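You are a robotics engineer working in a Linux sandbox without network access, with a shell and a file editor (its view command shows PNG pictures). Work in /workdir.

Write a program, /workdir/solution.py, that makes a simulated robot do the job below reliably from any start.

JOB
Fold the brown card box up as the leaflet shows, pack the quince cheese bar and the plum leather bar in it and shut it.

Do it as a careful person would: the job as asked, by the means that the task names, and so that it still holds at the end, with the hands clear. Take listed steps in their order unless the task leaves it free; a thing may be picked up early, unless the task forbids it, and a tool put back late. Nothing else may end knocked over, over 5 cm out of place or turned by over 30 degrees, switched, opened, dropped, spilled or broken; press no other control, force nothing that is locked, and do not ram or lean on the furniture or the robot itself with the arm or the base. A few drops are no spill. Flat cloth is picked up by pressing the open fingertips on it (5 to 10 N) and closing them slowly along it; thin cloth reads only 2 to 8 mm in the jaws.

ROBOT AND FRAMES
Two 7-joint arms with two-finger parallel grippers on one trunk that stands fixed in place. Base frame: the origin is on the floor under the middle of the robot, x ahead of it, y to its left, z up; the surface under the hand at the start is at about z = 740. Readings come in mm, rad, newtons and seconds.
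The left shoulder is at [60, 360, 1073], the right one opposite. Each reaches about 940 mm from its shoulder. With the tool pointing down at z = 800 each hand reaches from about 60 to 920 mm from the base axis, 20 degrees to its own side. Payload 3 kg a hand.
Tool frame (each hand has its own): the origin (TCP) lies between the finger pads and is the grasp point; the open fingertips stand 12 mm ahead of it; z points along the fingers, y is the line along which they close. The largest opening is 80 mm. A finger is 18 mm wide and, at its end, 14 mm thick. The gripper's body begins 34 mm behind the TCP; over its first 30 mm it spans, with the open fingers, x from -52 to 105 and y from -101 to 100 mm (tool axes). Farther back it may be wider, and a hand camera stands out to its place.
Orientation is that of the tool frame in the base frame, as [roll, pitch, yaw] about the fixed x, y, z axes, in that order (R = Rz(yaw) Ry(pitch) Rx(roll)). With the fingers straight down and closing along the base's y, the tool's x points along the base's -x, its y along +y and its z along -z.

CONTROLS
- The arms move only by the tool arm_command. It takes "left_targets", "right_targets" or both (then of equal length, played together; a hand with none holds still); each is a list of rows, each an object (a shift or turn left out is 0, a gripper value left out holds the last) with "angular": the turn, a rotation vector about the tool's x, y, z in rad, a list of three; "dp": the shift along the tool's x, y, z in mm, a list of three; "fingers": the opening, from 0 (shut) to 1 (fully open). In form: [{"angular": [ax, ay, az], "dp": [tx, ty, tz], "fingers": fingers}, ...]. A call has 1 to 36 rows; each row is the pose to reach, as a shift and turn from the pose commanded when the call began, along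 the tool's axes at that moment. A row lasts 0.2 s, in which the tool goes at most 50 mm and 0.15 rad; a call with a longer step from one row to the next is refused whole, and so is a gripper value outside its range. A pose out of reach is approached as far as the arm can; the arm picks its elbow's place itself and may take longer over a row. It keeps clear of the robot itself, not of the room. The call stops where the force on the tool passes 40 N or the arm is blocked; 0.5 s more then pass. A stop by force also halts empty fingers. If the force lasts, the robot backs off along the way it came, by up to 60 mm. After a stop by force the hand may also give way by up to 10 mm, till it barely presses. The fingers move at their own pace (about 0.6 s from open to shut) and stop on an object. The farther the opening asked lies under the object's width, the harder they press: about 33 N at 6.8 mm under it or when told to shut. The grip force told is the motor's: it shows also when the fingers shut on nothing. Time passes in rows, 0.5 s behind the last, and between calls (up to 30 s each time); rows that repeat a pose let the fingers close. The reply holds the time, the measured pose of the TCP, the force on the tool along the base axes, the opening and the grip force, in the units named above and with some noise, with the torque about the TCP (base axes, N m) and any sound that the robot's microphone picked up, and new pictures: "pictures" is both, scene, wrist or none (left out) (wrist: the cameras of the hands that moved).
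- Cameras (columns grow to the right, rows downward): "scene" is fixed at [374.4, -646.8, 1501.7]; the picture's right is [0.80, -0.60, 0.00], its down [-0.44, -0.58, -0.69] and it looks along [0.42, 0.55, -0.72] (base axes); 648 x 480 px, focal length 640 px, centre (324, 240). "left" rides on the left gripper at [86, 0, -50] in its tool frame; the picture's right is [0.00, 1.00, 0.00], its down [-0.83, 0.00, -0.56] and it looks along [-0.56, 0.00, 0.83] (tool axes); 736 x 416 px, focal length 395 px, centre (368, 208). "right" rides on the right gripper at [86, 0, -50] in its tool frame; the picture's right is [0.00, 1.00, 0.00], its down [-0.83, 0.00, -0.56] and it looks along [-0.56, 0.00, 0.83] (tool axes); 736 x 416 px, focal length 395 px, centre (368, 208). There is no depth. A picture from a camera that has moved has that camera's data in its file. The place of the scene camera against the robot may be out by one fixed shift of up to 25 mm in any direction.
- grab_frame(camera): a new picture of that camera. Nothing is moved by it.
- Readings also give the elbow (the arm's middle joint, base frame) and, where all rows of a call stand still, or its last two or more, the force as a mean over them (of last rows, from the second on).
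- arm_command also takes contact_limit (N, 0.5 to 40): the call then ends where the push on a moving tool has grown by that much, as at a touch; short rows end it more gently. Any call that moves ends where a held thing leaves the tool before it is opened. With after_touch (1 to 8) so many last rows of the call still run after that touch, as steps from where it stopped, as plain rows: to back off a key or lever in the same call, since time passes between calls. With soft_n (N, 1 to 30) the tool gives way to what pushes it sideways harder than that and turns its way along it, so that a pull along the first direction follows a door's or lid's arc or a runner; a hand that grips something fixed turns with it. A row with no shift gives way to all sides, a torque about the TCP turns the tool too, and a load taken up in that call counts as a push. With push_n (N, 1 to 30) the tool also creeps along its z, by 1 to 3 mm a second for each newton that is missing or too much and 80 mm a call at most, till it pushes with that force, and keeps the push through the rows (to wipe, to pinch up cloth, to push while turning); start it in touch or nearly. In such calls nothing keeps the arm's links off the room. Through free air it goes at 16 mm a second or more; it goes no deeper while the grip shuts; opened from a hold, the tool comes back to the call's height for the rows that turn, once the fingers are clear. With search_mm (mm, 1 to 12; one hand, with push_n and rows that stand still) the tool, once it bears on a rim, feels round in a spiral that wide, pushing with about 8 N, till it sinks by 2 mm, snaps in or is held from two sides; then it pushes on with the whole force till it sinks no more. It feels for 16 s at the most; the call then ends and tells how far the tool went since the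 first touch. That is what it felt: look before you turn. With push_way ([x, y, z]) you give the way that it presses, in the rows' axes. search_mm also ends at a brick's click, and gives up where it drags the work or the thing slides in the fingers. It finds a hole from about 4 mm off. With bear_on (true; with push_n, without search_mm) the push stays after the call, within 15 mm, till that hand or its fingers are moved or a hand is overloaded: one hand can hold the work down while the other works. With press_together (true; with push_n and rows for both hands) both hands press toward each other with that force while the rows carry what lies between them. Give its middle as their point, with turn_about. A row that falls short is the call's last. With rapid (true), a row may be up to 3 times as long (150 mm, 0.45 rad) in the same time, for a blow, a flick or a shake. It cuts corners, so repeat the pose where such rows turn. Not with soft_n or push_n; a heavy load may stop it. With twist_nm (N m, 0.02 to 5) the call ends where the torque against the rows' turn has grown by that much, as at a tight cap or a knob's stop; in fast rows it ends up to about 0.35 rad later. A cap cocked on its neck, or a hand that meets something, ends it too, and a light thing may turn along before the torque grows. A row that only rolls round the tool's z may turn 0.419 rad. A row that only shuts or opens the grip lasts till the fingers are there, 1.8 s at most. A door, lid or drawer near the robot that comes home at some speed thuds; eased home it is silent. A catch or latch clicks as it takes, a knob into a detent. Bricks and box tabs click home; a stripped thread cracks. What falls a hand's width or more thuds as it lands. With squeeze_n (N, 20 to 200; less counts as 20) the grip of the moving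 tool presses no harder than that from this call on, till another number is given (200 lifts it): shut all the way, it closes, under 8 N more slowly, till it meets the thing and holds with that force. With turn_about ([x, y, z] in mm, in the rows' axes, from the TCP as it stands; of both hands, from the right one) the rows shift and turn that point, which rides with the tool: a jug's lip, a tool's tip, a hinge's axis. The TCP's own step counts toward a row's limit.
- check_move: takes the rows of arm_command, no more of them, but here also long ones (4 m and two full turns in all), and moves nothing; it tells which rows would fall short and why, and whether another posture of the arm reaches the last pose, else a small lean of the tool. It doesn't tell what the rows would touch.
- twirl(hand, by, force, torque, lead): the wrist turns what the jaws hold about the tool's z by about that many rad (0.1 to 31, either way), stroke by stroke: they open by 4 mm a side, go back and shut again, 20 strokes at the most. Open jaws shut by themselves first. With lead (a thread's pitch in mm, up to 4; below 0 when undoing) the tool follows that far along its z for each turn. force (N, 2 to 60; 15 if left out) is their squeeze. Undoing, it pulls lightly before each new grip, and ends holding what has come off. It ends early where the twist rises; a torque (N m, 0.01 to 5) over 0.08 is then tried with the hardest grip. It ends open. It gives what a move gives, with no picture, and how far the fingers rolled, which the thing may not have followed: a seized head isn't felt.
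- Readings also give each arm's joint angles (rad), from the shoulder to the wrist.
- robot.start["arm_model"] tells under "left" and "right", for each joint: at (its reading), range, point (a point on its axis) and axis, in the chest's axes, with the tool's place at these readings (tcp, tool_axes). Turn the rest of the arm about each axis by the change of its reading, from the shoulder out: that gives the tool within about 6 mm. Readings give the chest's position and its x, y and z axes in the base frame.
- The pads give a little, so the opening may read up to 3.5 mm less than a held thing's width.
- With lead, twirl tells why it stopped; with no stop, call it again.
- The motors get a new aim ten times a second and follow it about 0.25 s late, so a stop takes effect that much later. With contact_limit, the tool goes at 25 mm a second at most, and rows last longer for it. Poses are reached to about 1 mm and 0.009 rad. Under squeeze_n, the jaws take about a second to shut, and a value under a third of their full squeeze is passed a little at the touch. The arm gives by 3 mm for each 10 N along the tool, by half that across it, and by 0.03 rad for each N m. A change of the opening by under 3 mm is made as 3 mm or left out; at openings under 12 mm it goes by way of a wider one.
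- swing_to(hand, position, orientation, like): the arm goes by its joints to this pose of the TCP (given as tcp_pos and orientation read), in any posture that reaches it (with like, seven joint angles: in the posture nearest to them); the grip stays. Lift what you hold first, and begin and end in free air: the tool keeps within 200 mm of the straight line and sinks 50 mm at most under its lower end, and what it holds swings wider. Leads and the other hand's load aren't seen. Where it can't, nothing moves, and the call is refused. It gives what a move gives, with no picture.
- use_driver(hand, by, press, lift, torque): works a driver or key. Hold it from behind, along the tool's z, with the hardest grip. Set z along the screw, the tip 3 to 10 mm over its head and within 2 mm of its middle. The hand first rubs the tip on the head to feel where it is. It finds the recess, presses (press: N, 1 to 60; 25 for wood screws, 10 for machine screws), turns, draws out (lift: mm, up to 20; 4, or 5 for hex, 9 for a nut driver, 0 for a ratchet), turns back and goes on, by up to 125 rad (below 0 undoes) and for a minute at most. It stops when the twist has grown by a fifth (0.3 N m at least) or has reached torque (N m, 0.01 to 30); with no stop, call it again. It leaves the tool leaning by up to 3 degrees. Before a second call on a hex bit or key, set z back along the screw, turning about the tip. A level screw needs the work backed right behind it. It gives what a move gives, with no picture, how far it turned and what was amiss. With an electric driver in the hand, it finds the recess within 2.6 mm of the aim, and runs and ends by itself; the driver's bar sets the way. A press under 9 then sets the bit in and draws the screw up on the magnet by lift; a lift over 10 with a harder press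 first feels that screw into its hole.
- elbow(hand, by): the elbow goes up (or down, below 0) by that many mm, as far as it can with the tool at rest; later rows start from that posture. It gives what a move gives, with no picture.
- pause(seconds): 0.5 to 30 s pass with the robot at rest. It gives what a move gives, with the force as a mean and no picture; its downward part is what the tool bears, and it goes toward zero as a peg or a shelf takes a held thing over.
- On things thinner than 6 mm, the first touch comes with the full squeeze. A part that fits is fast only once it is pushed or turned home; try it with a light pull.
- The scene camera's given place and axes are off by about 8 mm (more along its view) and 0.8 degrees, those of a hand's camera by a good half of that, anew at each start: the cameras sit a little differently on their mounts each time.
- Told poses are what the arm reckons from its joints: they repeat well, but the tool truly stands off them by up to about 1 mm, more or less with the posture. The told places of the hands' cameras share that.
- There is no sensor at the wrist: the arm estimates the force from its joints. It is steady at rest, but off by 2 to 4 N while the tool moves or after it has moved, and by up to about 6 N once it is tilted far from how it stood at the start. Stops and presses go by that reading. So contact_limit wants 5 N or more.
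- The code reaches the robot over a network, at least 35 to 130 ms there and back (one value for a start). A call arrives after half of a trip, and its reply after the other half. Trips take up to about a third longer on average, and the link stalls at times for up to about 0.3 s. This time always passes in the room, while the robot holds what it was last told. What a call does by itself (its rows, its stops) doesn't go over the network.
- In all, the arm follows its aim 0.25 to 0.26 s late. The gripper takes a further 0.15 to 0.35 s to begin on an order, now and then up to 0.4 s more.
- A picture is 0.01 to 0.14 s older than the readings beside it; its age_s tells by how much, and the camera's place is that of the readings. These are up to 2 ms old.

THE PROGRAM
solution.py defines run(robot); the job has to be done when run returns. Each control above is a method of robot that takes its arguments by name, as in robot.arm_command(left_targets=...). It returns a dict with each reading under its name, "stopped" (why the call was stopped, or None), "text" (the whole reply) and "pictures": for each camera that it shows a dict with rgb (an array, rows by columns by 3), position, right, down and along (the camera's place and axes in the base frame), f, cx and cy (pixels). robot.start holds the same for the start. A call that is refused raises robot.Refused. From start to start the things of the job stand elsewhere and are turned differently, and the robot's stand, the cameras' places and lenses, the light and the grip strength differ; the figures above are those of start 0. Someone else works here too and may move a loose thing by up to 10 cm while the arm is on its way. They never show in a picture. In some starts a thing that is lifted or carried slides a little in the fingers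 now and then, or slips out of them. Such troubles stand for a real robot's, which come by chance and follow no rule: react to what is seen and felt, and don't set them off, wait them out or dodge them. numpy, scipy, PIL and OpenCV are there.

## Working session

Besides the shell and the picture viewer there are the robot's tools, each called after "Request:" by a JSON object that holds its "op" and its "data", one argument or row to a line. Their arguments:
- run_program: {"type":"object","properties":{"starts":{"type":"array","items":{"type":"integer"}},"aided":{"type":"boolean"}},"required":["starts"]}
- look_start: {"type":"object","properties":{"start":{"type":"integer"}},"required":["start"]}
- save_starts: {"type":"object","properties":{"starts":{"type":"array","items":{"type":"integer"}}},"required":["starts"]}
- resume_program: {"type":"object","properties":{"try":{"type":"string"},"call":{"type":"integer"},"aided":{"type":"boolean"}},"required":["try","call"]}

Start 0 reads:
time_s: 0.0
left_tcp_pos: [640.1, 262.8, 987.4]
left_orientation: [-3.141, 0.0, 3.141]
left_ft_force: [0.0, 0.0, 0.0]
left_ft_torque: [0.0, 0.0, 0.0]
left_opening: 80.1
left_finger_force: 0.1
left_joint angles: [0.094, 0.211, 0.075, 2.021, -0.021, 0.911, 0.18]
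left_elbow: [205.2, 340.1, 1365.0]
right_tcp_pos: [650.3, -254.4, 1061.7]
right_orientation: [-3.141, 0.0, -3.14]
right_ft_force: [0.0, 0.0, 0.0]
right_ft_torque: [0.0, 0.0, 0.0]
right_opening: 80.1
right_finger_force: 0.0
right_joint angles: [0.101, 0.162, 0.08, 1.885, -0.016, 1.094, 0.187]
right_elbow: [190.9, -339.9, 1371.0]
chest position: [-0.0, -0.1, 1073.0]
chest axes: [[1.0, 0.0004, 0.0], [-0.0004, 1.0, 0.0], [0.0, 0.0, 1.0]]
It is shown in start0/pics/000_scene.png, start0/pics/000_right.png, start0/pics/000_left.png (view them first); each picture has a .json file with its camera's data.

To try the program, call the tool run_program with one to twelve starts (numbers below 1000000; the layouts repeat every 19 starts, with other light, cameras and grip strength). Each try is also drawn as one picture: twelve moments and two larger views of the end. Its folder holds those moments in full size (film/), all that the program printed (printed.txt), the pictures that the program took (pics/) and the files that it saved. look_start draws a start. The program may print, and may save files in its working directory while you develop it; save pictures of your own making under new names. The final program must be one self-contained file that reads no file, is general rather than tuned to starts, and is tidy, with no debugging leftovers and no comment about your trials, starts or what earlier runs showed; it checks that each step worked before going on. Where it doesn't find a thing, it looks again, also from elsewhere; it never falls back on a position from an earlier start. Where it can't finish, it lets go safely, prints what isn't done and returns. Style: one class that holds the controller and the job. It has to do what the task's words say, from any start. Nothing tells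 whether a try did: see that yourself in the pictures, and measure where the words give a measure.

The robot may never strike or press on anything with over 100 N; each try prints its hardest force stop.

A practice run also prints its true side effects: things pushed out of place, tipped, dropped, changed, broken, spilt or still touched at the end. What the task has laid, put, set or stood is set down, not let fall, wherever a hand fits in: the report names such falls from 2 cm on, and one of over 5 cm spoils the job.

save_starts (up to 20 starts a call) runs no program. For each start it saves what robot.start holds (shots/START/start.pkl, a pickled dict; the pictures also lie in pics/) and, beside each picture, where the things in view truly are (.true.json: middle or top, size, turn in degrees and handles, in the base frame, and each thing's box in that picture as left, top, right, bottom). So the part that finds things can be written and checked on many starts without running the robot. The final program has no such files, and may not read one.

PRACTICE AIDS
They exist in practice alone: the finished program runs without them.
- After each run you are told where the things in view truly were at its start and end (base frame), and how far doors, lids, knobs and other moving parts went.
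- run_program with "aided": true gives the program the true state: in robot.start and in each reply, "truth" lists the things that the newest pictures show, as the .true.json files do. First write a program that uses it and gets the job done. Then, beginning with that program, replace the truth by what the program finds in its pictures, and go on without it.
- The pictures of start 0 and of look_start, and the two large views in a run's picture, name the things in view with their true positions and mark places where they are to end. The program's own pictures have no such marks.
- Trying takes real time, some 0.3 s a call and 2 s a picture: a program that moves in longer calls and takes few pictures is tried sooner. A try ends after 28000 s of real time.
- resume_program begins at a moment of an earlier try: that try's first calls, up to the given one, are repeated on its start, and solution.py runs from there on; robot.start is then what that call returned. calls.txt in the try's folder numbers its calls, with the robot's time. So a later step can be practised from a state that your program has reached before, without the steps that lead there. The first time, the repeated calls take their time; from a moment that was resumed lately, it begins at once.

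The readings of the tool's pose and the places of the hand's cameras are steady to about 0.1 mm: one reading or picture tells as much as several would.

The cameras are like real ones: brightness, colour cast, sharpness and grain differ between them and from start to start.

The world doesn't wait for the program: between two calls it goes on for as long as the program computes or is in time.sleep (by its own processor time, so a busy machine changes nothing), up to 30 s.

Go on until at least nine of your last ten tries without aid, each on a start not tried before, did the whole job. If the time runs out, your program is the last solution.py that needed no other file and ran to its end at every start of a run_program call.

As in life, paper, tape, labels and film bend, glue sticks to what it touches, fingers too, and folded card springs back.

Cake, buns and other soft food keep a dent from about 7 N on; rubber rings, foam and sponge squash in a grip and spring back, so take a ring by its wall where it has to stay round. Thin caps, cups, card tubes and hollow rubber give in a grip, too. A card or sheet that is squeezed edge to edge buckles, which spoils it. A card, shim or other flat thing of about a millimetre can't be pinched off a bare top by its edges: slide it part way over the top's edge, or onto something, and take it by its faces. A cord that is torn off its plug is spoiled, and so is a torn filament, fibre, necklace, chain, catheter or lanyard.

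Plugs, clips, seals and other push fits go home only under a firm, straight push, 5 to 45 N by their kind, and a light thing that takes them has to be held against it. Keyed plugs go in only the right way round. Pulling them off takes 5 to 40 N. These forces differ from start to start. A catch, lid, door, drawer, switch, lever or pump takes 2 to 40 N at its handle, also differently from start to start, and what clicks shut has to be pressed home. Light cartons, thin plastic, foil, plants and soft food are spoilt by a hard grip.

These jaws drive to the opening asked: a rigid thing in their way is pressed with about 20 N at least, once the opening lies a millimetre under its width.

```bash
cd /workdir; ls -laR . | head -50; cat start0/pics/*.json; nproc; free -g; python3 -c "import cv2, scipy, numpy; print(cv2.__version__, scipy.__version__, numpy.__version__)"
```

```text
.:
total 16
drwxr-xr-x  4 agent agent 4096 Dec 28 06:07 .
drwxr-xr-x 22 root  root  4096 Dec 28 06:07 ..
drwxr-xr-x  2 agent agent 4096 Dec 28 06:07 pics
drwxr-xr-x  3 agent agent 4096 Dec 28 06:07 start0

./pics:
total 8
drwxr-xr-x 2 agent agent 4096 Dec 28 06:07 .
drwxr-xr-x 4 agent agent 4096 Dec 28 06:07 ..

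./start0:
total 12
drwxr-xr-x 3 agent agent 4096 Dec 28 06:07 .
drwxr-xr-x 4 agent agent 4096 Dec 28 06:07 ..
drwxr-xr-x 2 agent agent 4096 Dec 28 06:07 pics

./start0/pics:
total 1216
drwxr-xr-x 2 agent agent   4096 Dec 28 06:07 .
drwxr-xr-x 3 agent agent   4096 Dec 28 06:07 ..
-rw-r--r-- 1 agent agent    193 Jan  1  1970 000_left.json
-rw-r--r-- 1 agent agent 336236 Jan  1  1970 000_left.png
-rw-r--r-- 1 agent agent    195 Jan  1  1970 000_right.json
-rw-r--r-- 1 agent agent 424615 Jan  1  1970 000_right.png
-rw-r--r-- 1 agent agent    196 Jan  1  1970 000_scene.json
-rw-r--r-- 1 agent agent 456343 Jan  1  1970 000_scene.png
{"position": [553.9, 262.7, 1037.3], "right": [-0.0006, 1.0, 0.0005], "down": [0.8261, 0.0002, 0.5634], "along": [0.5634, 0.0007, -0.8261], "f": 394.6, "cx": 368.0, "cy": 208.0, "age_s": 0.035}{"position": [565.4, -254.1, 1112.1], "right": [-0.0012, 1.0, -0.0001], "down": [0.8266, 0.0011, 0.5628], "along": [0.5628, 0.0006, -0.8266], "f": 394.6, "cx": 368.0, "cy": 208.0, "age_s": 0.023}{"position": [374.4, -646.8, 1501.7], "right": [0.7963, -0.6049, 0.0], "down": [-0.4379, -0.5765, -0.6898], "along": [0.4173, 0.5493, -0.724], "f": 640.4, "cx": 324.0, "cy": 240.0, "age_s": 0.045}2
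               total        used        free      shared  buff/cache   available
Mem:               3           0           3           0           0           3
Swap:              0           0           0
4.12.0 1.16.1 2.3.5
```

View /workdir/start0/pics/000_scene.png

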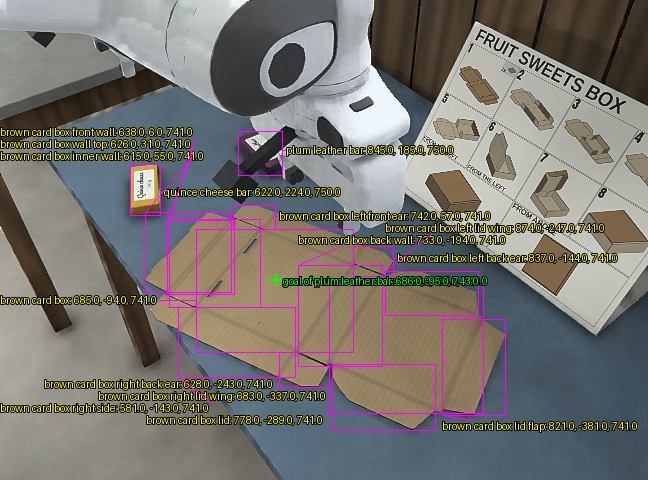

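View /workdir/start0/pics/000_right.png

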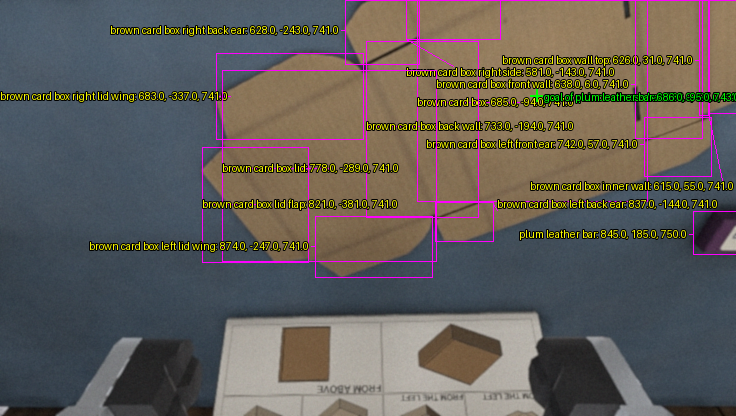

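View /workdir/start0/pics/000_left.png

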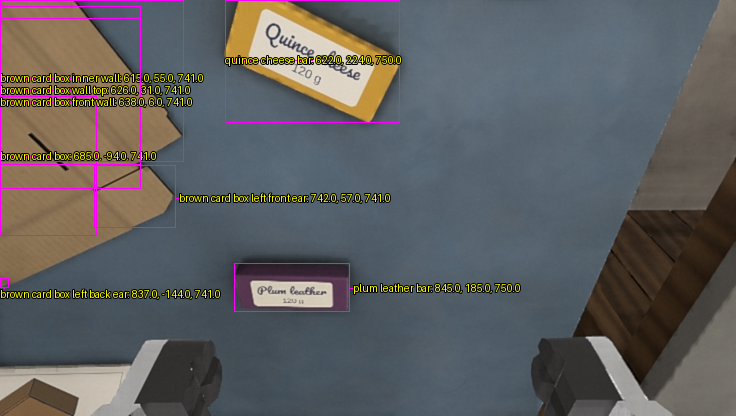

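Request:
{"op": "save_starts", "data": {
  "starts": [0,1,2,3,4,5,6,7,8,9,10,11,12,13,14,15,16,17,18]
}}

```text
shots/0: start.pkl, pics/000_scene.true.json, pics/000_right.true.json, pics/000_left.true.json
shots/1: start.pkl, pics/000_scene.true.json, pics/000_right.true.json, pics/000_left.true.json
shots/2: start.pkl, pics/000_scene.true.json, pics/000_right.true.json, pics/000_left.true.json
shots/3: start.pkl, pics/000_scene.true.json, pics/000_right.true.json, pics/000_left.true.json
shots/4: start.pkl, pics/000_scene.true.json, pics/000_right.true.json, pics/000_left.true.json
shots/5: start.pkl, pics/000_scene.true.json, pics/000_right.true.json, pics/000_left.true.json
shots/6: start.pkl, pics/000_scene.true.json, pics/000_right.true.json, pics/000_left.true.json
shots/7: start.pkl, pics/000_scene.true.json, pics/000_right.true.json, pics/000_left.true.json
shots/8: start.pkl, pics/000_scene.true.json, pics/000_right.true.json, pics/000_left.true.json
shots/9: start.pkl, pics/000_scene.true.json, pics/000_right.true.json, pics/000_left.true.json
shots/10: start.pkl, pics/000_scene.true.json, pics/000_right.true.json, pics/000_left.true.json
shots/11: start.pkl, pics/000_scene.true.json, pics/000_right.true.json, pics/000_left.true.json
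shots/12: start.pkl, pics/000_scene.true.json, pics/000_right.true.json, pics/000_left.true.json
shots/13: start.pkl, pics/000_scene.true.json, pics/000_right.true.json, pics/000_left.true.json
shots/14: start.pkl, pics/000_scene.true.json, pics/000_right.true.json, pics/000_left.true.json
shots/15: start.pkl, pics/000_scene.true.json, pics/000_right.true.json, pics/000_left.true.json
shots/16: start.pkl, pics/000_scene.true.json, pics/000_right.true.json, pics/000_left.true.json
shots/17: start.pkl, pics/000_scene.true.json, pics/000_right.true.json, pics/000_left.true.json
shots/18: start.pkl, pics/000_scene.true.json, pics/000_right.true.json, pics/000_left.true.json
```

```bash
cd /workdir; ls -R shots/0; cat shots/0/pics/000_scene.true.json; echo; python3 -c "
import pickle
d=pickle.load(open('shots/0/start.pkl','rb'))
for k,v in d.items():
    if k=='pictures':
        for c,p in v.items(): print(c,{a:(b if a!='rgb' else b.shape) for a,b in p.items()})
    else: print(k,repr(v))
"
```

```text
shots/0:
pics
start.pkl

shots/0/pics:
000_left.json
000_left.png
000_left.true.json
000_right.json
000_right.png
000_right.true.json
000_scene.json
000_scene.png
000_scene.true.json
{"time_s": 0.0, "things": [{"name": "brown card box", "centre": [685.0, -94.0, 741.0], "size": [183.0, 173.0, 3.0], "yaw": -155.0, "tilt": 0, "foot_top_z": [740.0, 743.0], "box": [196, 229, 353, 352]}, {"name": "quince cheese bar", "centre": [622.0, 224.0, 750.0], "size": [110.0, 48.0, 20.0], "yaw": 64.0, "tilt": 0, "foot_top_z": [740.0, 760.0], "box": [130, 164, 160, 215]}, {"name": "brown card box inside", "top": [686.0, -95.0, 743.0], "size": [156.0, 136.0], "yaw": -155.0}, {"name": "plum leather bar", "centre": [845.0, 185.0, 750.0], "size": [110.0, 48.0, 20.0], "yaw": 88.0, "tilt": 0, "foot_top_z":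 [740.0, 760.0], "box": [238, 131, 282, 175]}, {"name": "brown card box right back ear", "centre": [628.0, -243.0, 741.0], "handles": [[640.0, -260.0, 741.0]], "moves": "turns", "axis": [-0.9, -0.43, 0.0], "pivot": [616.0, -219.0, 741.0], "now": 0.0, "shut_open": [90.0, 0.0], "box": [279, 352, 329, 387]}, {"name": "brown card box inner wall", "centre": [615.0, 55.0, 741.0], "handles": [[608.0, 70.0, 741.0]], "moves": "turns", "axis": [0.9, 0.43, 0.0], "pivot": [625.0, 34.0, 741.0], "now": 0.0, "shut_open": [90.0, 0.0], "box": [145, 212, 231, 292]}, {"name": "brown card box right lid wing", "centre": [683.0, -337.0, 741.0], "handles": [[676.0, -353.0, 741.0]], "moves": "turns", "axis": [-0.43, 0.9, 0.0], "pivot": [699.0, -327.0, 741.0], "now": 0.0, "shut_open": [90.0, 0.0], "box": [332, 364, 435, 430]}, {"name": "brown card box back wall", "centre": [733.0, -194.0, 741.0], "moves": "turns", "axis": [-0.9, -0.43, 0.0], "pivot": [722.0, -172.0, 741.0], "now": -0.0, "shut_open": [90.0, 0.0], "box": [298, 265, 382, 366]}, {"name": "brown card box left front ear", "centre": [742.0, 57.0, 741.0], "handles": [[723.0, 74.0, 741.0]], "moves": "turns", "axis": [0.9, 0.43, 0.0], "pivot": [755.0, 31.0, 741.0], "now": -0.0, "shut_open": [90.0, 0.0], "box": [233, 205, 275, 229]}, {"name": "brown card box wall top", "centre": [626.0, 31.0, 741.0], "moves": "turns", "axis": [0.9, 0.43, 0.0], "pivot": [628.0, 28.0, 741.0], "now": -0.0, "shut_open": [90.0, 0.0], "box": [167, 220, 234, 294]}, {"name": "brown card box right side", "centre": [581.0, -143.0, 741.0], "moves": "turns", "axis": [-0.43, 0.9, 0.0], "pivot": [603.0, -133.0, 741.0], "now": 0.0, "shut_open": [90.0, 0.0], "box": [178, 307, 295, 377]}, {"name": "brown card box lid", "centre": [778.0, -289.0, 741.0], "moves": "turns", "axis":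 [-0.9, -0.43, 0.0], "pivot": [743.0, -216.0, 741.0], "now": 0.0, "shut_open": [90.0, 0.0], "box": [329, 278, 483, 413]}, {"name": "brown card box front wall", "centre": [638.0, 6.0, 741.0], "moves": "turns", "axis": [0.9, 0.43, 0.0], "pivot": [648.0, -16.0, 741.0], "now": -0.0, "shut_open": [90.0, 0.0], "box": [169, 219, 260, 307]}, {"name": "brown card box lid flap", "centre": [821.0, -381.0, 741.0], "handles": [[826.0, -392.0, 741.0]], "moves": "turns", "axis": [-0.9, -0.43, 0.0], "pivot": [812.0, -363.0, 741.0], "now": 0.0, "shut_open": [90.0, 0.0], "box": [442, 319, 505, 415]}, {"name": "brown card box left back ear", "centre": [837.0, -144.0, 741.0], "handles": [[837.0, -167.0, 741.0]], "moves": "turns", "axis": [-0.9, -0.43, 0.0], "pivot": [826.0, -119.0, 741.0], "now": 0.0, "shut_open": [90.0, 0.0], "box": [353, 246, 393, 276]}, {"name": "brown card box left lid wing", "centre": [874.0, -247.0, 741.0], "handles": [[891.0, -251.0, 741.0]], "moves": "turns", "axis": [0.43, -0.9, 0.0], "pivot": [856.0, -252.0, 741.0], "now": 0.0, "shut_open": [90.0, 0.0], "box": [385, 271, 478, 315]}]}
stopped None
text 'time_s: 0.0\nleft_tcp_pos: [640.1, 262.8, 987.4]\nleft_orientation: [-3.141, 0.0, 3.141]\nleft_ft_force: [0.0, 0.0, 0.0]\nleft_ft_torque: [0.0, 0.0, 0.0]\nleft_opening: 80.1\nleft_finger_force: 0.1\nleft_joint angles: [0.094, 0.211, 0.075, 2.021, -0.021, 0.911, 0.18]\nleft_elbow: [205.2, 340.1, 1365.0]\nright_tcp_pos: [650.3, -254.4, 1061.7]\nright_orientation: [-3.141, 0.0, -3.14]\nright_ft_force: [0.0, 0.0, 0.0]\nright_ft_torque: [0.0, 0.0, 0.0]\nright_opening: 80.1\nright_finger_force: 0.0\nright_joint angles: [0.101, 0.162, 0.08, 1.885, -0.016, 1.094, 0.187]\nright_elbow: [190.9, -339.9, 1371.0]\nchest position: [-0.0, -0.1, 1073.0]\nchest axes: [[1.0, 0.0004, 0.0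], [-0.0004, 1.0, 0.0], [0.0, 0.0, 1.0]]'
time_s 0.0
left_tcp_pos [640.1, 262.8, 987.4]
left_orientation [-3.141, 0.0, 3.141]
left_ft_force [0.0, 0.0, 0.0]
left_ft_torque [0.0, 0.0, 0.0]
left_opening 80.1
left_finger_force 0.1
left_joint angles [0.094, 0.211, 0.075, 2.021, -0.021, 0.911, 0.18]
left_elbow [205.2, 340.1, 1365.0]
right_tcp_pos [650.3, -254.4, 1061.7]
right_orientation [-3.141, 0.0, -3.14]
right_ft_force [0.0, 0.0, 0.0]
right_ft_torque [0.0, 0.0, 0.0]
right_opening 80.1
right_finger_force 0.0
right_joint angles [0.101, 0.162, 0.08, 1.885, -0.016, 1.094, 0.187]
right_elbow [190.9, -339.9, 1371.0]
chest position [-0.0, -0.1, 1073.0]
chest axes [[1.0, 0.0004, 0.0], [-0.0004, 1.0, 0.0], [0.0, 0.0, 1.0]]
scene {'position': array([ 374.4, -646.8, 1501.7]), 'right': array([ 0.7963, -0.6049,  0.    ]), 'down': array([-0.4379, -0.5765, -0.6898]), 'along': array([ 0.4173,  0.5493, -0.724 ]), 'f': 640.4, 'cx': 324.0, 'cy': 240.0, 'age_s': 0.045, 'rgb': (480, 648, 3)}
right {'position': array([ 565.4, -254.1, 1112.1]), 'right': array([-1.2e-03,  1.0e+00, -1.0e-04]), 'down': array([0.8266, 0.0011, 0.5628]), 'along': array([ 5.628e-01,  6.000e-04, -8.266e-01]), 'f': 394.6, 'cx': 368.0, 'cy': 208.0, 'age_s': 0.023, 'rgb': (416, 736, 3)}
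left {'position': array([ 553.9,  262.7, 1037.3]), 'right': array([-6.e-04,  1.e+00,  5.e-04]), 'down': array([8.261e-01, 2.000e-04, 5.634e-01]), 'along': array([ 5.634e-01,  7.000e-04, -8.261e-01]), 'f': 394.6, 'cx': 368.0, 'cy': 208.0, 'age_s': 0.035, 'rgb': (416, 736, 3)}
arm_model {'left': {'at': [0.09338, 0.21066, 0.07592, 2.02109, -0.02007, 0.91036, 0.18012], 'range': [[-2.86234, 2.86234], [-1.72788, 1.72788], [-2.86234, 2.86234], [0.10472, 3.03687], [-2.86234, 2.86234], [-0.57596, 3.12414], [-3.64774, 2.07694]], 'point': [[60.0, 360.0, 0.0], [60.0, 360.0, 0.0], [125.8, 353.8, 309.0], [205.3, 340.1, 291.8], [553.8, 278.4, 121.5], [553.8, 278.4, 121.5], [640.4, 262.7, 14.5]], 'axis': [[0.0, 0.0, -1.0], [0.0933, 0.9956, 0.0], [-0.2082, 0.0195, -0.9779], [0.1668, 0.9859, -0.0158], [-0.7771, 0.1413, 0.6133], [0.179, 0.9839, 0.0001], [-0.0003, 0.0, 1.0]], 'slides': [False, False, False, False, False, False, False], 'tcp': [640.4, 262.7, -85.5], 'tool_axes': [[-1.0, -0.0001, -0.0003], [-0.0001, 1.0, 0.0], [0.0003, 0.0, -1.0]]}, 'right': {'at': [0.10123, 0.16301, 0.08011, 1.88496, -0.01484, 1.0945, 0.1864], 'range': [[-2.86234, 2.86234], [-1.72788, 1.72788], [-2.86234, 2.86234], [0.10472, 3.03687], [-2.86234, 2.86234], [-0.57596, 3.12414], [-3.64774, 2.07694]], 'point': [[60.0, -360.0, 0.0], [60.0, -360.0, 0.0], [111.0, -354.8, 311.8], [191.1, -340.1, 298.5], [563.7, -270.8, 195.6], [563.7, -270.8, 195.6], [650.2, -254.5, 88.6]], 'axis': [[0.0, 0.0, 1.0], [-0.101, 0.9949, 0.0], [0.1614, 0.0164, 0.9868], [-0.1792, 0.9837, 0.013], [0.8731, 0.1651, -0.4587], [-0.1859, 0.9826, -0.0002], [-0.0001, -0.0002, -1.0]], 'slides': [False, False, False, False, False, False, False], 'tcp': [650.2, -254.5, -11.4], 'tool_axes': [[-1.0, -0.0006, 0.0001], [-0.0006, 1.0, -0.0002], [-0.0001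, -0.0002, -1.0]]}}
```

```bash
cd /workdir; python3 -c "
from PIL import Image
ims=[Image.open(f'shots/{i}/pics/000_scene.png') for i in range(19)]
for k in range(0,19,9):
    W=Image.new('RGB',(648*3,480*3))
    for j,im in enumerate(ims[k:k+9]): W.paste(im,((j%3)*648,(j//3)*480))
    W.save(f'pics/m{k}.png')
"
```

```text
(no output)
```

View /workdir/pics/m0.png

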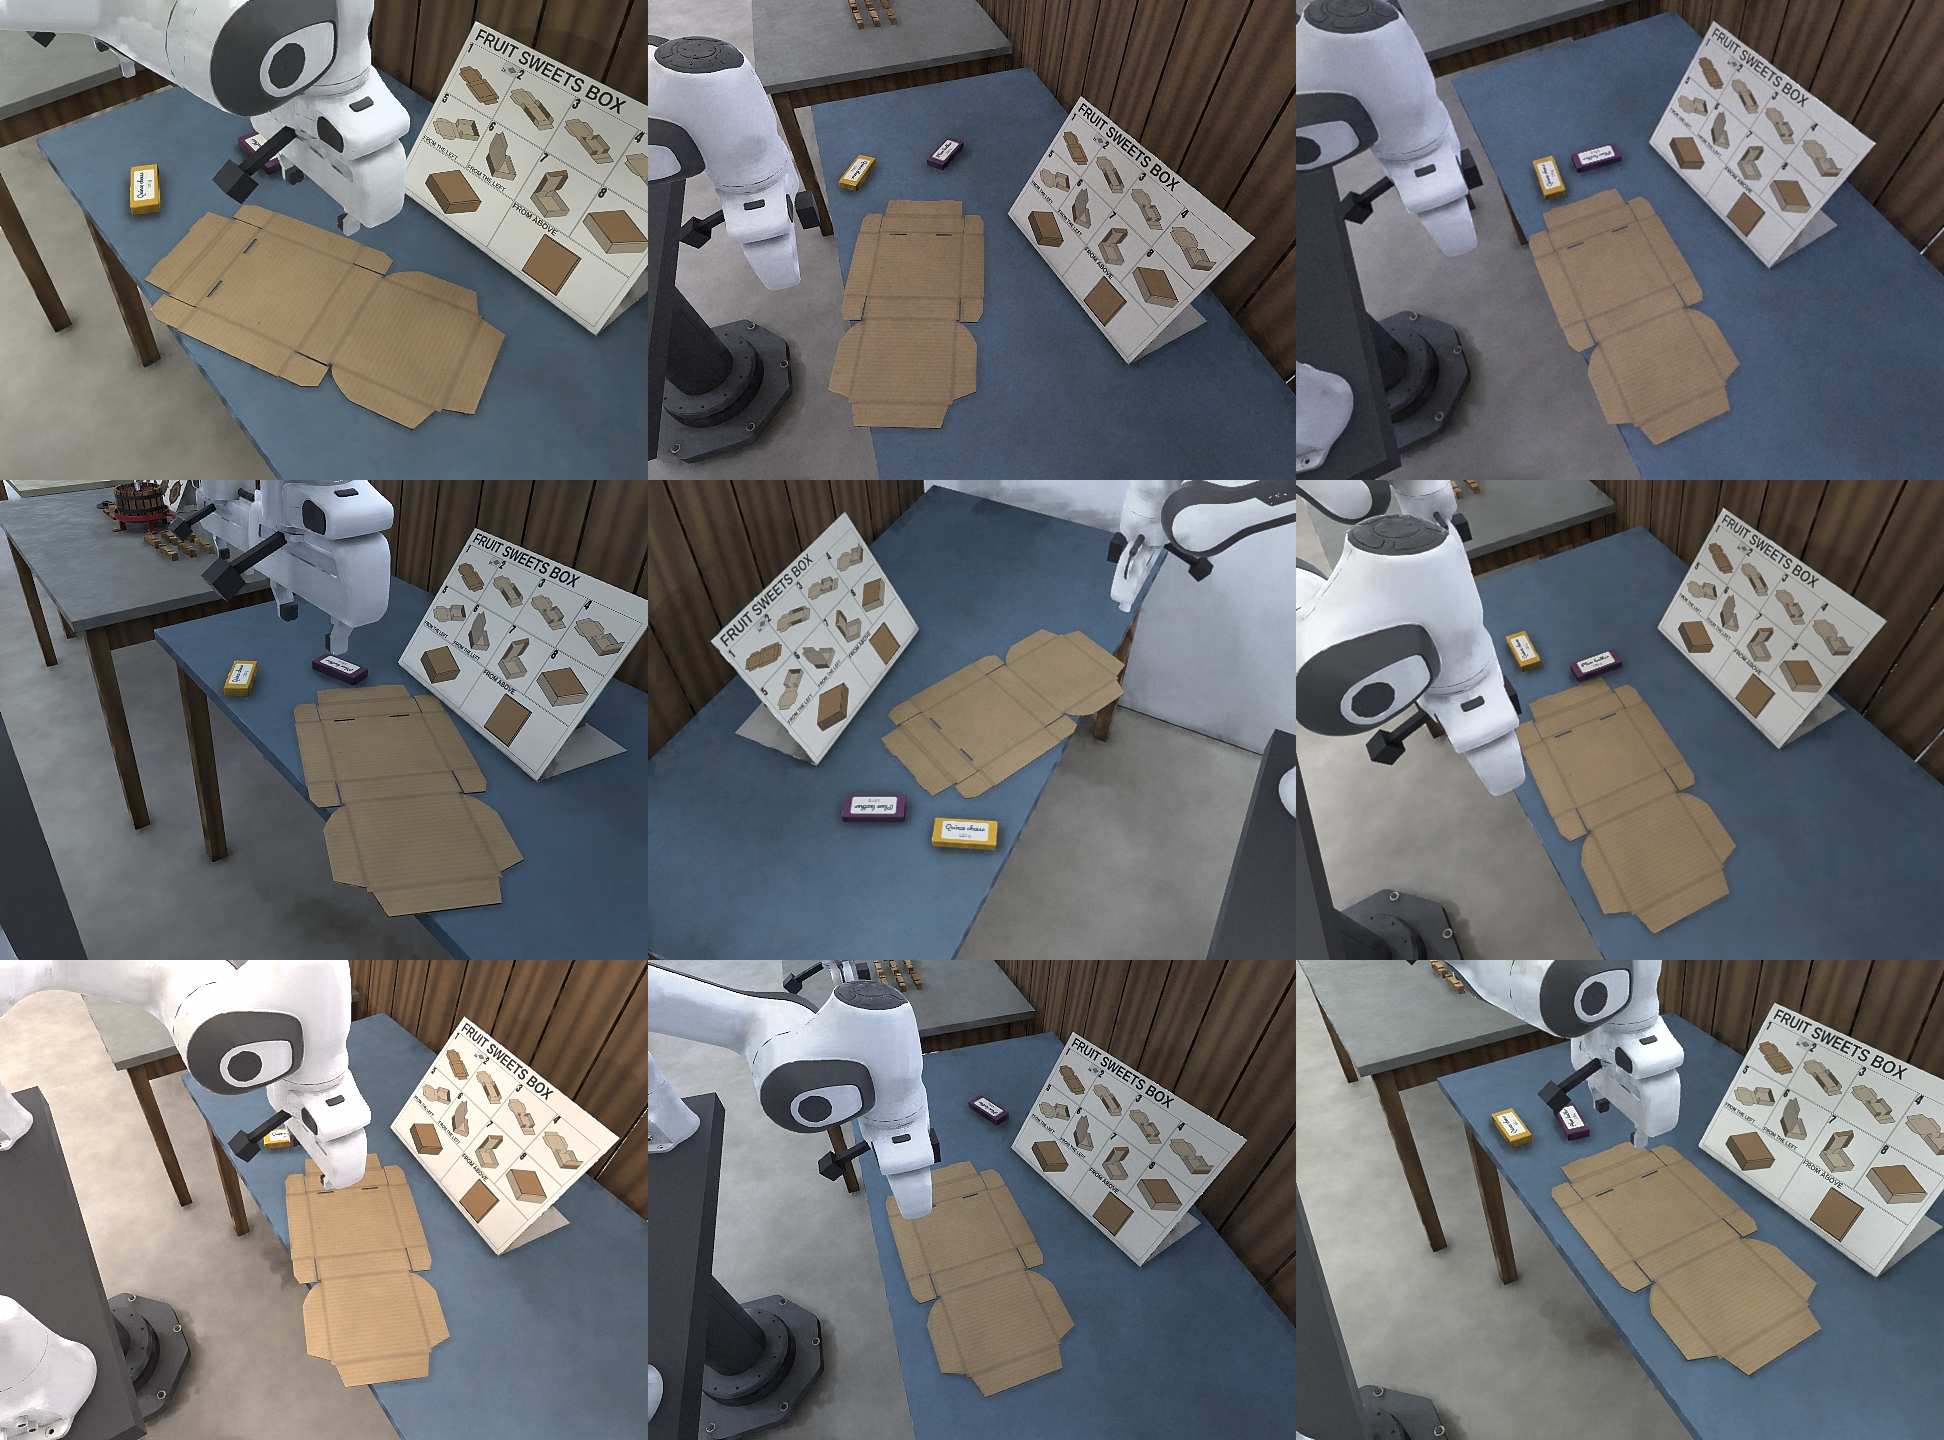

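View /workdir/pics/m9.png

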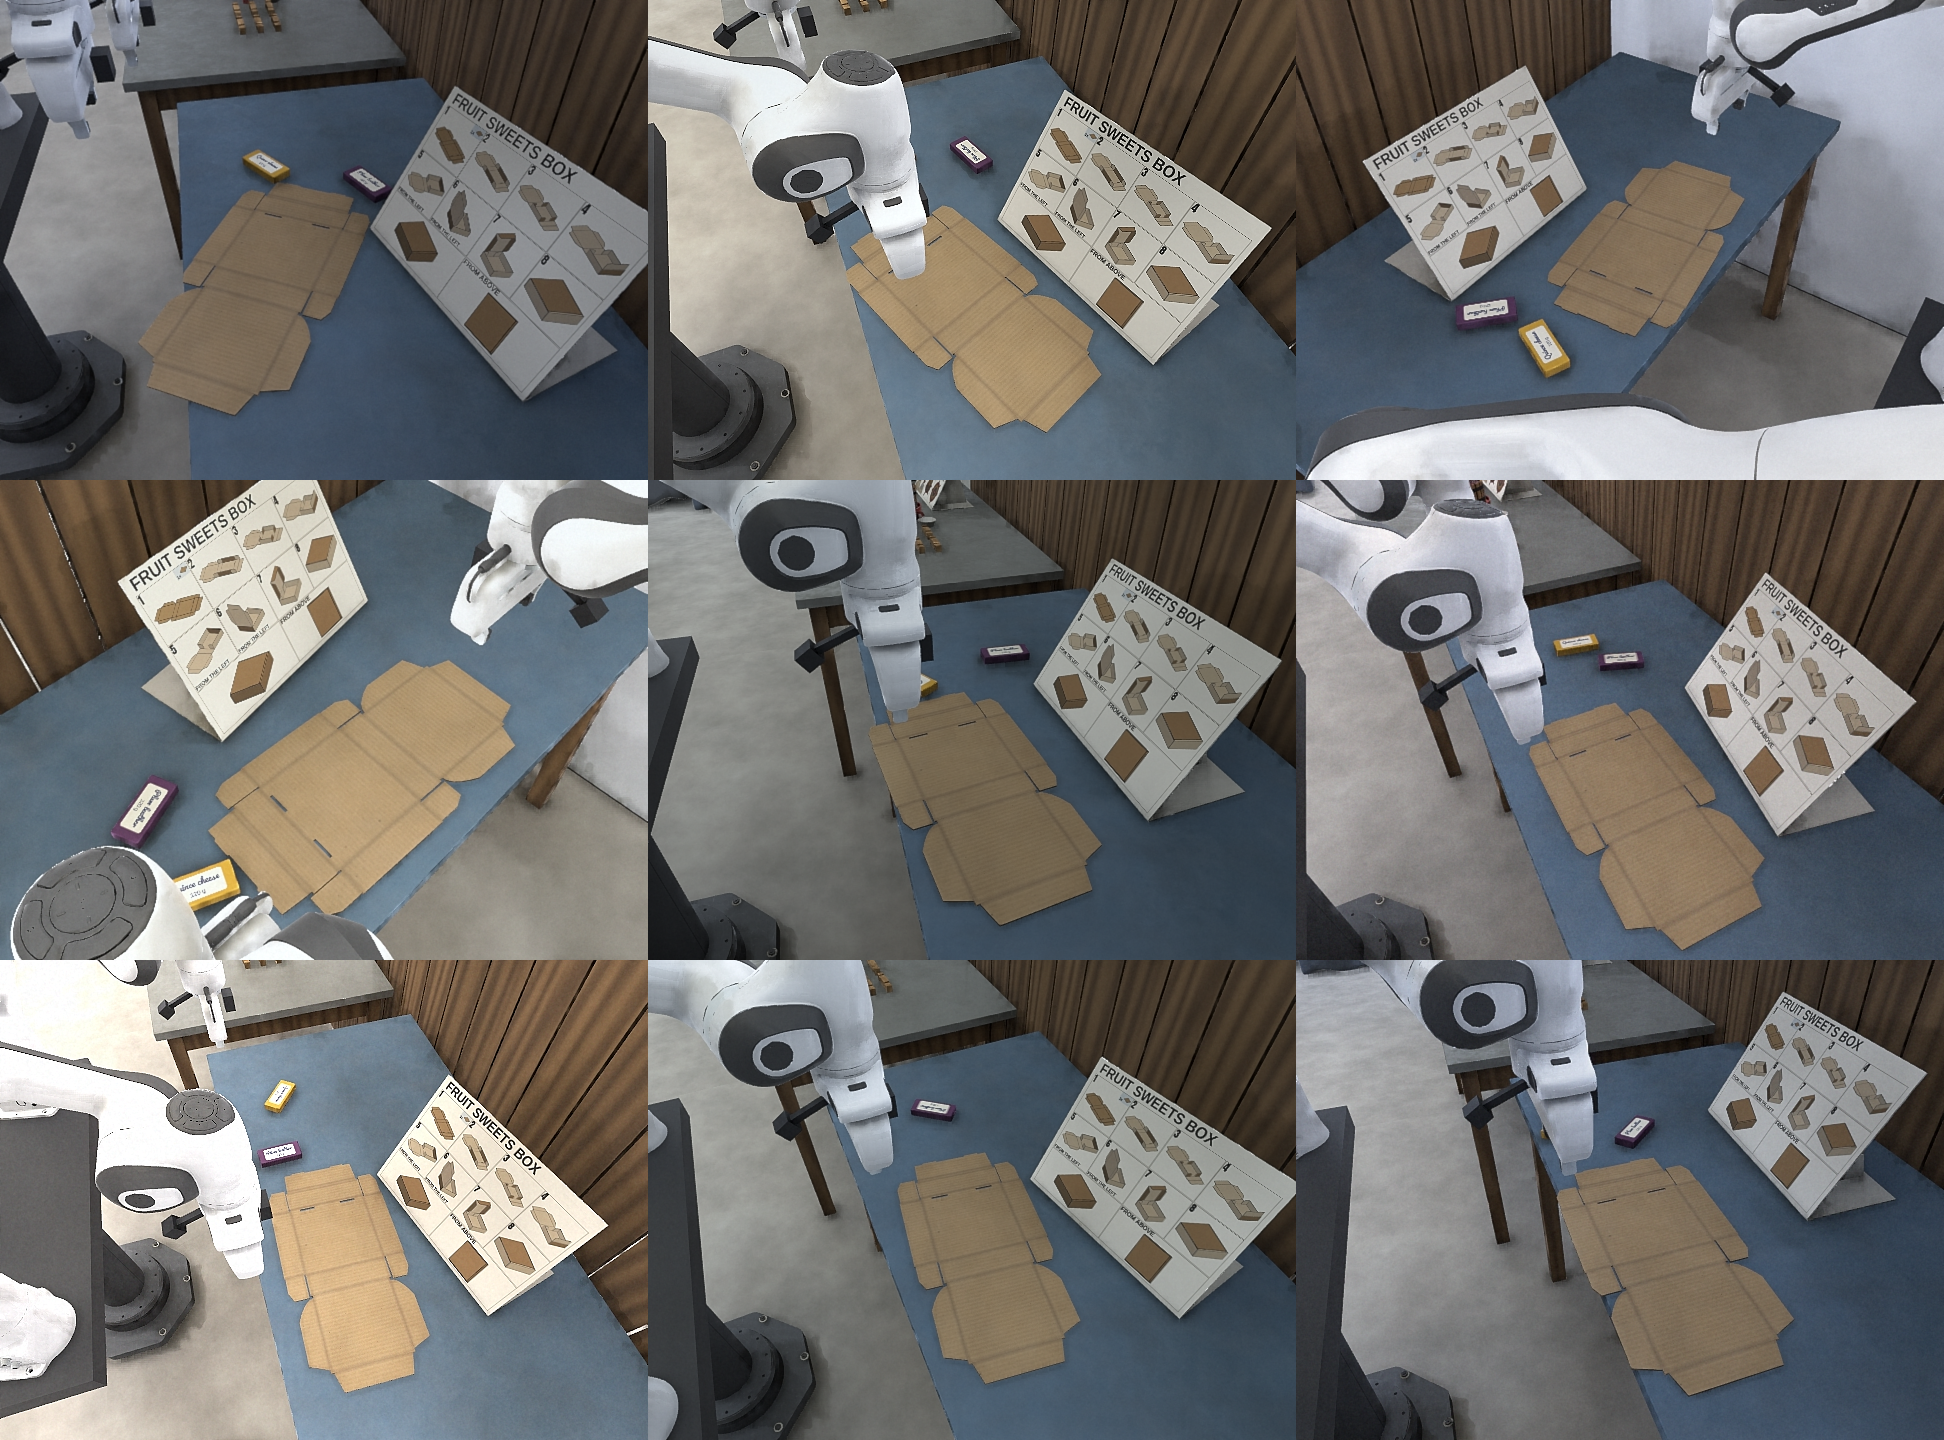

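```bash
cd /workdir; python3 -c "
import json,pickle
for i in range(19):
    T={}
    for c in ['scene','left','right']:
        for t in json.load(open(f'shots/{i}/pics/000_{c}.true.json'))['things']: T[t['name']]=t
    d=pickle.load(open(f'shots/{i}/start.pkl','rb'))
    print(i, d['left_tcp_pos'], d['right_tcp_pos'], d['chest position'], d['pictures']['scene']['position'])
    for n,t in T.items():
        if 'size' in t: print('    ',n,t.get('centre',t.get('top')),t['size'],t['yaw'])
"
```

```text
0 [640.1, 262.8, 987.4] [650.3, -254.4, 1061.7] [-0.0, -0.1, 1073.0] [ 374.4 -646.8 1501.7]
     brown card box [685.0, -94.0, 741.0] [183.0, 173.0, 3.0] -155.0
     quince cheese bar [622.0, 224.0, 750.0] [110.0, 48.0, 20.0] 64.0
     brown card box inside [686.0, -95.0, 743.0] [156.0, 136.0] -155.0
     plum leather bar [845.0, 185.0, 750.0] [110.0, 48.0, 20.0] 88.0
1 [420.5, 575.4, 1024.0] [485.6, -416.2, 1021.4] [-0.0, -0.1, 1072.9] [ 603.  -898.7 1528.9]
     brown card box [676.0, -277.0, 741.0] [183.0, 173.0, 3.0] 160.0
     quince cheese bar [605.0, 43.0, 750.0] [110.0, 48.0, 20.0] -126.0
     brown card box inside [676.0, -278.0, 743.0] [156.0, 136.0] 160.0
     plum leather bar [833.0, 47.0, 750.0] [110.0, 48.0, 20.0] 43.0
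2 [409.7, 31.0, 1079.2] [413.8, -350.3, 1079.3] [-0.4, -0.2, 1073.0] [ 434.3 -810.9 1606.1]
     brown card box [647.0, -337.0, 741.0] [183.0, 173.0, 3.0] 177.0
     quince cheese bar [622.0, -62.0, 750.0] [110.0, 48.0, 20.0] 83.0
     brown card box inside [647.0, -339.0, 743.0] [156.0, 136.0] 177.0
     plum leather bar [744.0, -57.0, 750.0] [110.0, 48.0, 20.0] 173.0
3 [594.6, 173.9, 984.6] [465.0, -283.1, 1067.1] [0.0, -0.2, 1073.1] [ 165.2 -750.1 1323.8]
     brown card box [684.0, -155.0, 741.0] [183.0, 173.0, 3.0] 155.0
     quince cheese bar [582.0, 165.0, 750.0] [110.0, 48.0, 20.0] 53.0
     brown card box inside [684.0, -156.0, 743.0] [156.0, 136.0] 155.0
     plum leather bar [766.0, 89.0, 750.0] [110.0, 48.0, 20.0] 106.0
4 [420.0, 575.9, 1038.0] [475.6, -387.9, 1055.7] [-0.0, 0.0, 1072.9] [ 301.6  527.3 1754.8]
     brown card box [691.0, -253.0, 741.0] [183.0, 173.0, 3.0] 155.0
     quince cheese bar [600.0, 0.0, 750.0] [110.0, 48.0, 20.0] -157.0
     brown card box inside [690.0, -254.0, 743.0] [156.0, 136.0] 155.0
     plum leather bar [768.0, 27.0, 750.0] [110.0, 48.0, 20.0] 27.0
5 [588.0, 248.4, 1005.8] [489.7, -203.7, 1059.5] [-0.1, -0.2, 1073.2] [ 454.  -568.4 1550.3]
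     brown card box [702.0, -107.0, 741.0] [183.0, 173.0, 3.0] 175.0
     quince cheese bar [687.0, 233.0, 750.0] [110.0, 48.0, 20.0] 85.0
     brown card box inside [702.0, -109.0, 743.0] [156.0, 136.0] 175.0
     plum leather bar [808.0, 105.0, 750.0] [110.0, 48.0, 20.0] -5.0
6 [552.4, 37.2, 1039.0] [540.6, -394.4, 1063.7] [0.2, -0.2, 1072.9] [ 351.4 -780.2 1532.8]
     brown card box [675.0, -325.0, 741.0] [183.0, 173.0, 3.0] 157.0
     quince cheese bar [661.0, -36.0, 750.0] [110.0, 48.0, 20.0] -21.0
     brown card box inside [675.0, -326.0, 743.0] [156.0, 136.0] 157.0
     plum leather bar [848.0, -23.0, 750.0] [110.0, 48.0, 20.0] -107.0
7 [582.1, 175.0, 1069.5] [598.8, -281.3, 1022.1] [-0.1, 0.1, 1072.8] [ 576.  -735.3 1515.5]
     brown card box [701.0, -188.0, 741.0] [183.0, 173.0, 3.0] -178.0
     quince cheese bar [660.0, 140.0, 750.0] [110.0, 48.0, 20.0] -129.0
     brown card box inside [701.0, -190.0, 743.0] [156.0, 136.0] -178.0
     plum leather bar [881.0, 165.0, 750.0] [110.0, 48.0, 20.0] 116.0
8 [580.7, 263.1, 1022.0] [599.2, -241.5, 1002.8] [-0.2, 0.1, 1073.1] [ 278.2 -763.  1425. ]
     brown card box [699.0, -194.0, 741.0] [183.0, 173.0, 3.0] 180.0
     quince cheese bar [585.0, 156.0, 750.0] [110.0, 48.0, 20.0] 87.0
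     brown card box inside [699.0, -196.0, 743.0] [156.0, 136.0] 180.0
     plum leather bar [702.0, 111.0, 750.0] [110.0, 48.0, 20.0] 79.0
9 [480.9, 65.4, 1003.8] [443.9, -278.7, 1057.2] [0.1, 0.0, 1072.8] [ 615.8 -969.7 1414.5]
     brown card box [701.0, -274.0, 741.0] [183.0, 173.0, 3.0] 148.0
     quince cheese bar [710.0, -15.0, 750.0] [110.0, 48.0, 20.0] -58.0
     brown card box inside [700.0, -275.0, 743.0] [156.0, 136.0] 148.0
     plum leather bar [911.0, -126.0, 750.0] [110.0, 48.0, 20.0] -66.0
10 [545.4, 101.9, 1059.9] [608.0, -300.9, 996.6] [0.2, 0.0, 1073.0] [ 544.3 -746.6 1568.1]
     brown card box [691.0, -227.0, 741.0] [183.0, 173.0, 3.0] -158.0
     quince cheese bar [692.0, 91.0, 750.0] [110.0, 48.0, 20.0] -135.0
     brown card box inside [692.0, -229.0, 743.0] [156.0, 136.0] -158.0
     plum leather bar [870.0, 74.0, 750.0] [110.0, 48.0, 20.0] 106.0
11 [422.9, 571.1, 1070.7] [565.0, -376.4, 1064.6] [0.1, 0.1, 1072.9] [ 168.5  548.  1681.4]
     brown card box [674.0, -275.0, 741.0] [183.0, 173.0, 3.0] -173.0
     quince cheese bar [681.0, 17.0, 750.0] [110.0, 48.0, 20.0] -25.0
     brown card box inside [674.0, -277.0, 743.0] [156.0, 136.0] -173.0
     plum leather bar [819.0, 15.0, 750.0] [110.0, 48.0, 20.0] 47.0
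12 [528.4, 233.7, 1017.4] [614.6, -332.8, 1051.2] [0.1, -0.1, 1073.0] [ 374.2  232.  1592.3]
     brown card box [701.0, -136.0, 741.0] [183.0, 173.0, 3.0] 177.0
     quince cheese bar [732.0, 117.0, 750.0] [110.0, 48.0, 20.0] -113.0
     brown card box inside [701.0, -138.0, 743.0] [156.0, 136.0] 177.0
     plum leather bar [885.0, 94.0, 750.0] [110.0, 48.0, 20.0] 111.0
13 [592.1, 257.3, 1070.3] [585.4, -281.9, 992.4] [0.3, 0.0, 1073.0] [ 524.8 -827.8 1351.3]
     brown card box [701.0, -147.0, 741.0] [183.0, 173.0, 3.0] -174.0
     quince cheese bar [667.0, 112.0, 750.0] [110.0, 48.0, 20.0] 122.0
     brown card box inside [701.0, -149.0, 743.0] [156.0, 136.0] -174.0
     plum leather bar [899.0, 167.0, 750.0] [110.0, 48.0, 20.0] -5.0
14 [582.5, 152.6, 999.2] [549.1, -253.0, 983.0] [-0.0, -0.1, 1073.0] [ 460.9 -795.7 1442.6]
     brown card box [729.0, -227.0, 741.0] [183.0, 173.0, 3.0] -179.0
     quince cheese bar [818.0, 205.0, 750.0] [110.0, 48.0, 20.0] -9.0
     brown card box inside [729.0, -229.0, 743.0] [156.0, 136.0] -179.0
     plum leather bar [890.0, 91.0, 750.0] [110.0, 48.0, 20.0] -19.0
15 [567.3, 130.6, 1010.0] [523.6, -407.3, 1010.8] [-0.2, 0.1, 1073.0] [ 573.  -755.8 1635.5]
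     brown card box [716.0, -325.0, 741.0] [183.0, 173.0, 3.0] 177.0
     quince cheese bar [699.0, 141.0, 750.0] [110.0, 48.0, 20.0] -130.0
     brown card box inside [716.0, -327.0, 743.0] [156.0, 136.0] 177.0
     plum leather bar [646.0, -64.0, 750.0] [110.0, 48.0, 20.0] 0.0
16 [525.9, 166.3, 1047.4] [529.4, -240.5, 1058.7] [0.1, -0.1, 1073.2] [ 459.3 -760.3 1542.5]
     brown card box [715.0, -208.0, 741.0] [183.0, 173.0, 3.0] 172.0
     quince cheese bar [609.0, 119.0, 750.0] [110.0, 48.0, 20.0] 79.0
     brown card box inside [715.0, -210.0, 743.0] [156.0, 136.0] 172.0
     plum leather bar [769.0, 155.0, 750.0] [110.0, 48.0, 20.0] 141.0
17 [566.9, 229.8, 976.0] [532.3, -259.8, 995.3] [-0.0, -0.1, 1073.1] [ 400.9 -818.  1375.5]
     brown card box [696.0, -177.0, 741.0] [183.0, 173.0, 3.0] 179.0
     quince cheese bar [634.0, 200.0, 750.0] [110.0, 48.0, 20.0] 52.0
     brown card box inside [696.0, -179.0, 743.0] [156.0, 136.0] 179.0
     plum leather bar [783.0, 111.0, 750.0] [110.0, 48.0, 20.0] 42.0
18 [636.8, 179.5, 1080.8] [485.0, -290.2, 1054.0] [0.1, 0.1, 1072.9] [ 655.6 -831.8 1492.1]
     brown card box [664.0, -221.0, 741.0] [183.0, 173.0, 3.0] 171.0
     quince cheese bar [731.0, 35.0, 750.0] [110.0, 48.0, 20.0] 176.0
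     brown card box inside [663.0, -223.0, 743.0] [156.0, 136.0] 171.0
     plum leather bar [650.0, 201.0, 750.0] [110.0, 48.0, 20.0] 143.0
```

```bash
mkdir -p /workdir/dev; cd /workdir; cat > dev/base.py <<'EOF'
import math, json, pickle
import numpy as np
import cv2
from scipy.spatial.transform import Rotation as Rot

DOWN = np.array([[-1., 0, 0], [0, 1, 0], [0, 0, -1]])
def rotm(axis, ang):
    a = np.asarray(axis, float); return Rot.from_rotvec(a / np.linalg.norm(a) * ang).as_matrix()
def unit(v):
    v = np.asarray(v, float); return v / np.linalg.norm(v)
def frame(z, y):
    z = unit(z); y = np.asarray(y, float); y = unit(y - z * (y @ z)); return np.column_stack([np.cross(y, z), y, z])
rad = math.radians

class Base:
    def __init__(self, robot):
        self.robot = robot
        self.r = robot.start
        self.cmd = {h: self.meas(h) for h in ('left', 'right')}
        self.n = 0
    def meas(self, h):
        return np.array(self.r[h + '_tcp_pos'], float), Rot.from_euler('xyz', self.r[h + '_orientation']).as_matrix()
    def row(self, h, p, R, f=None):
        p0, R0 = self.cmd[h]
        d = {'dp': (R0.T @ (p - p0)).tolist(), 'angular': Rot.from_matrix(R0.T @ R).as_rotvec().tolist()}
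        if f is not None: d['fingers'] = f
        return d
    def go(self, h, p, R=None, f=None, step=45, astep=0.13, **kw):
        p0, R0 = self.cmd[h]
        p = np.asarray(p, float); R = R0 if R is None else R
        rv = Rot.from_matrix(R0.T @ R).as_rotvec()
        n = max(1, math.ceil(np.linalg.norm(p - p0) / step), math.ceil(np.linalg.norm(rv) / astep))
        poses = [(p0 + (p - p0) * (i / n), R0 @ Rot.from_rotvec(rv * i / n).as_matrix()) for i in range(1, n + 1)]
        for k in range(0, n, 36):
            part = poses[k:k + 36]
            self.r = self.robot.arm_command(**{h + '_targets': [self.row(h, a, b, f) for a, b in part]}, **kw)
            if self.r['stopped']:
                print('stopped', self.r['stopped']); self.cmd[h] = self.meas(h); break
            self.cmd[h] = part[-1]
        return self.r
EOF
cat dev/base.py > solution.py; cat >> solution.py <<'EOF'

def run(robot):
    b = Base(robot)
    print(dir(robot))
    # leaflet: look with the right hand camera, upright
    def cam_pose(c, along, right):
        along = unit(along); right = unit(np.array(right, float)); down = np.cross(along, right)
        Ct = np.column_stack([[0, 1, 0], [-0.8264, 0, -0.563], [-0.563, 0, 0.8264]])
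        R = np.column_stack([right, down, along]) @ Ct.T
        return np.array(c) - R @ np.array([86, 0, -50.]), R
    b.go('left', [500, 400, 1100])
    for c in ([740, -130, 1090], [850, -40, 1030], [850, -200, 1030]):
        p, R = cam_pose(c, [0.85, 0, -0.52], [0, 1, 0])
        r = b.go('right', p, R, pictures='wrist')
        print(p, r['text'])
    r = b.go('right', [730, -100, 1000], DOWN, pictures='both')
    print(r['text'])
    print(json.dumps(r.get('truth')))
    r = robot.check_move(right_targets=[{'dp':[0,0,100]},{'dp':[-400,0,100]}])
    print(r)
EOF
```

```text
(no output)
```

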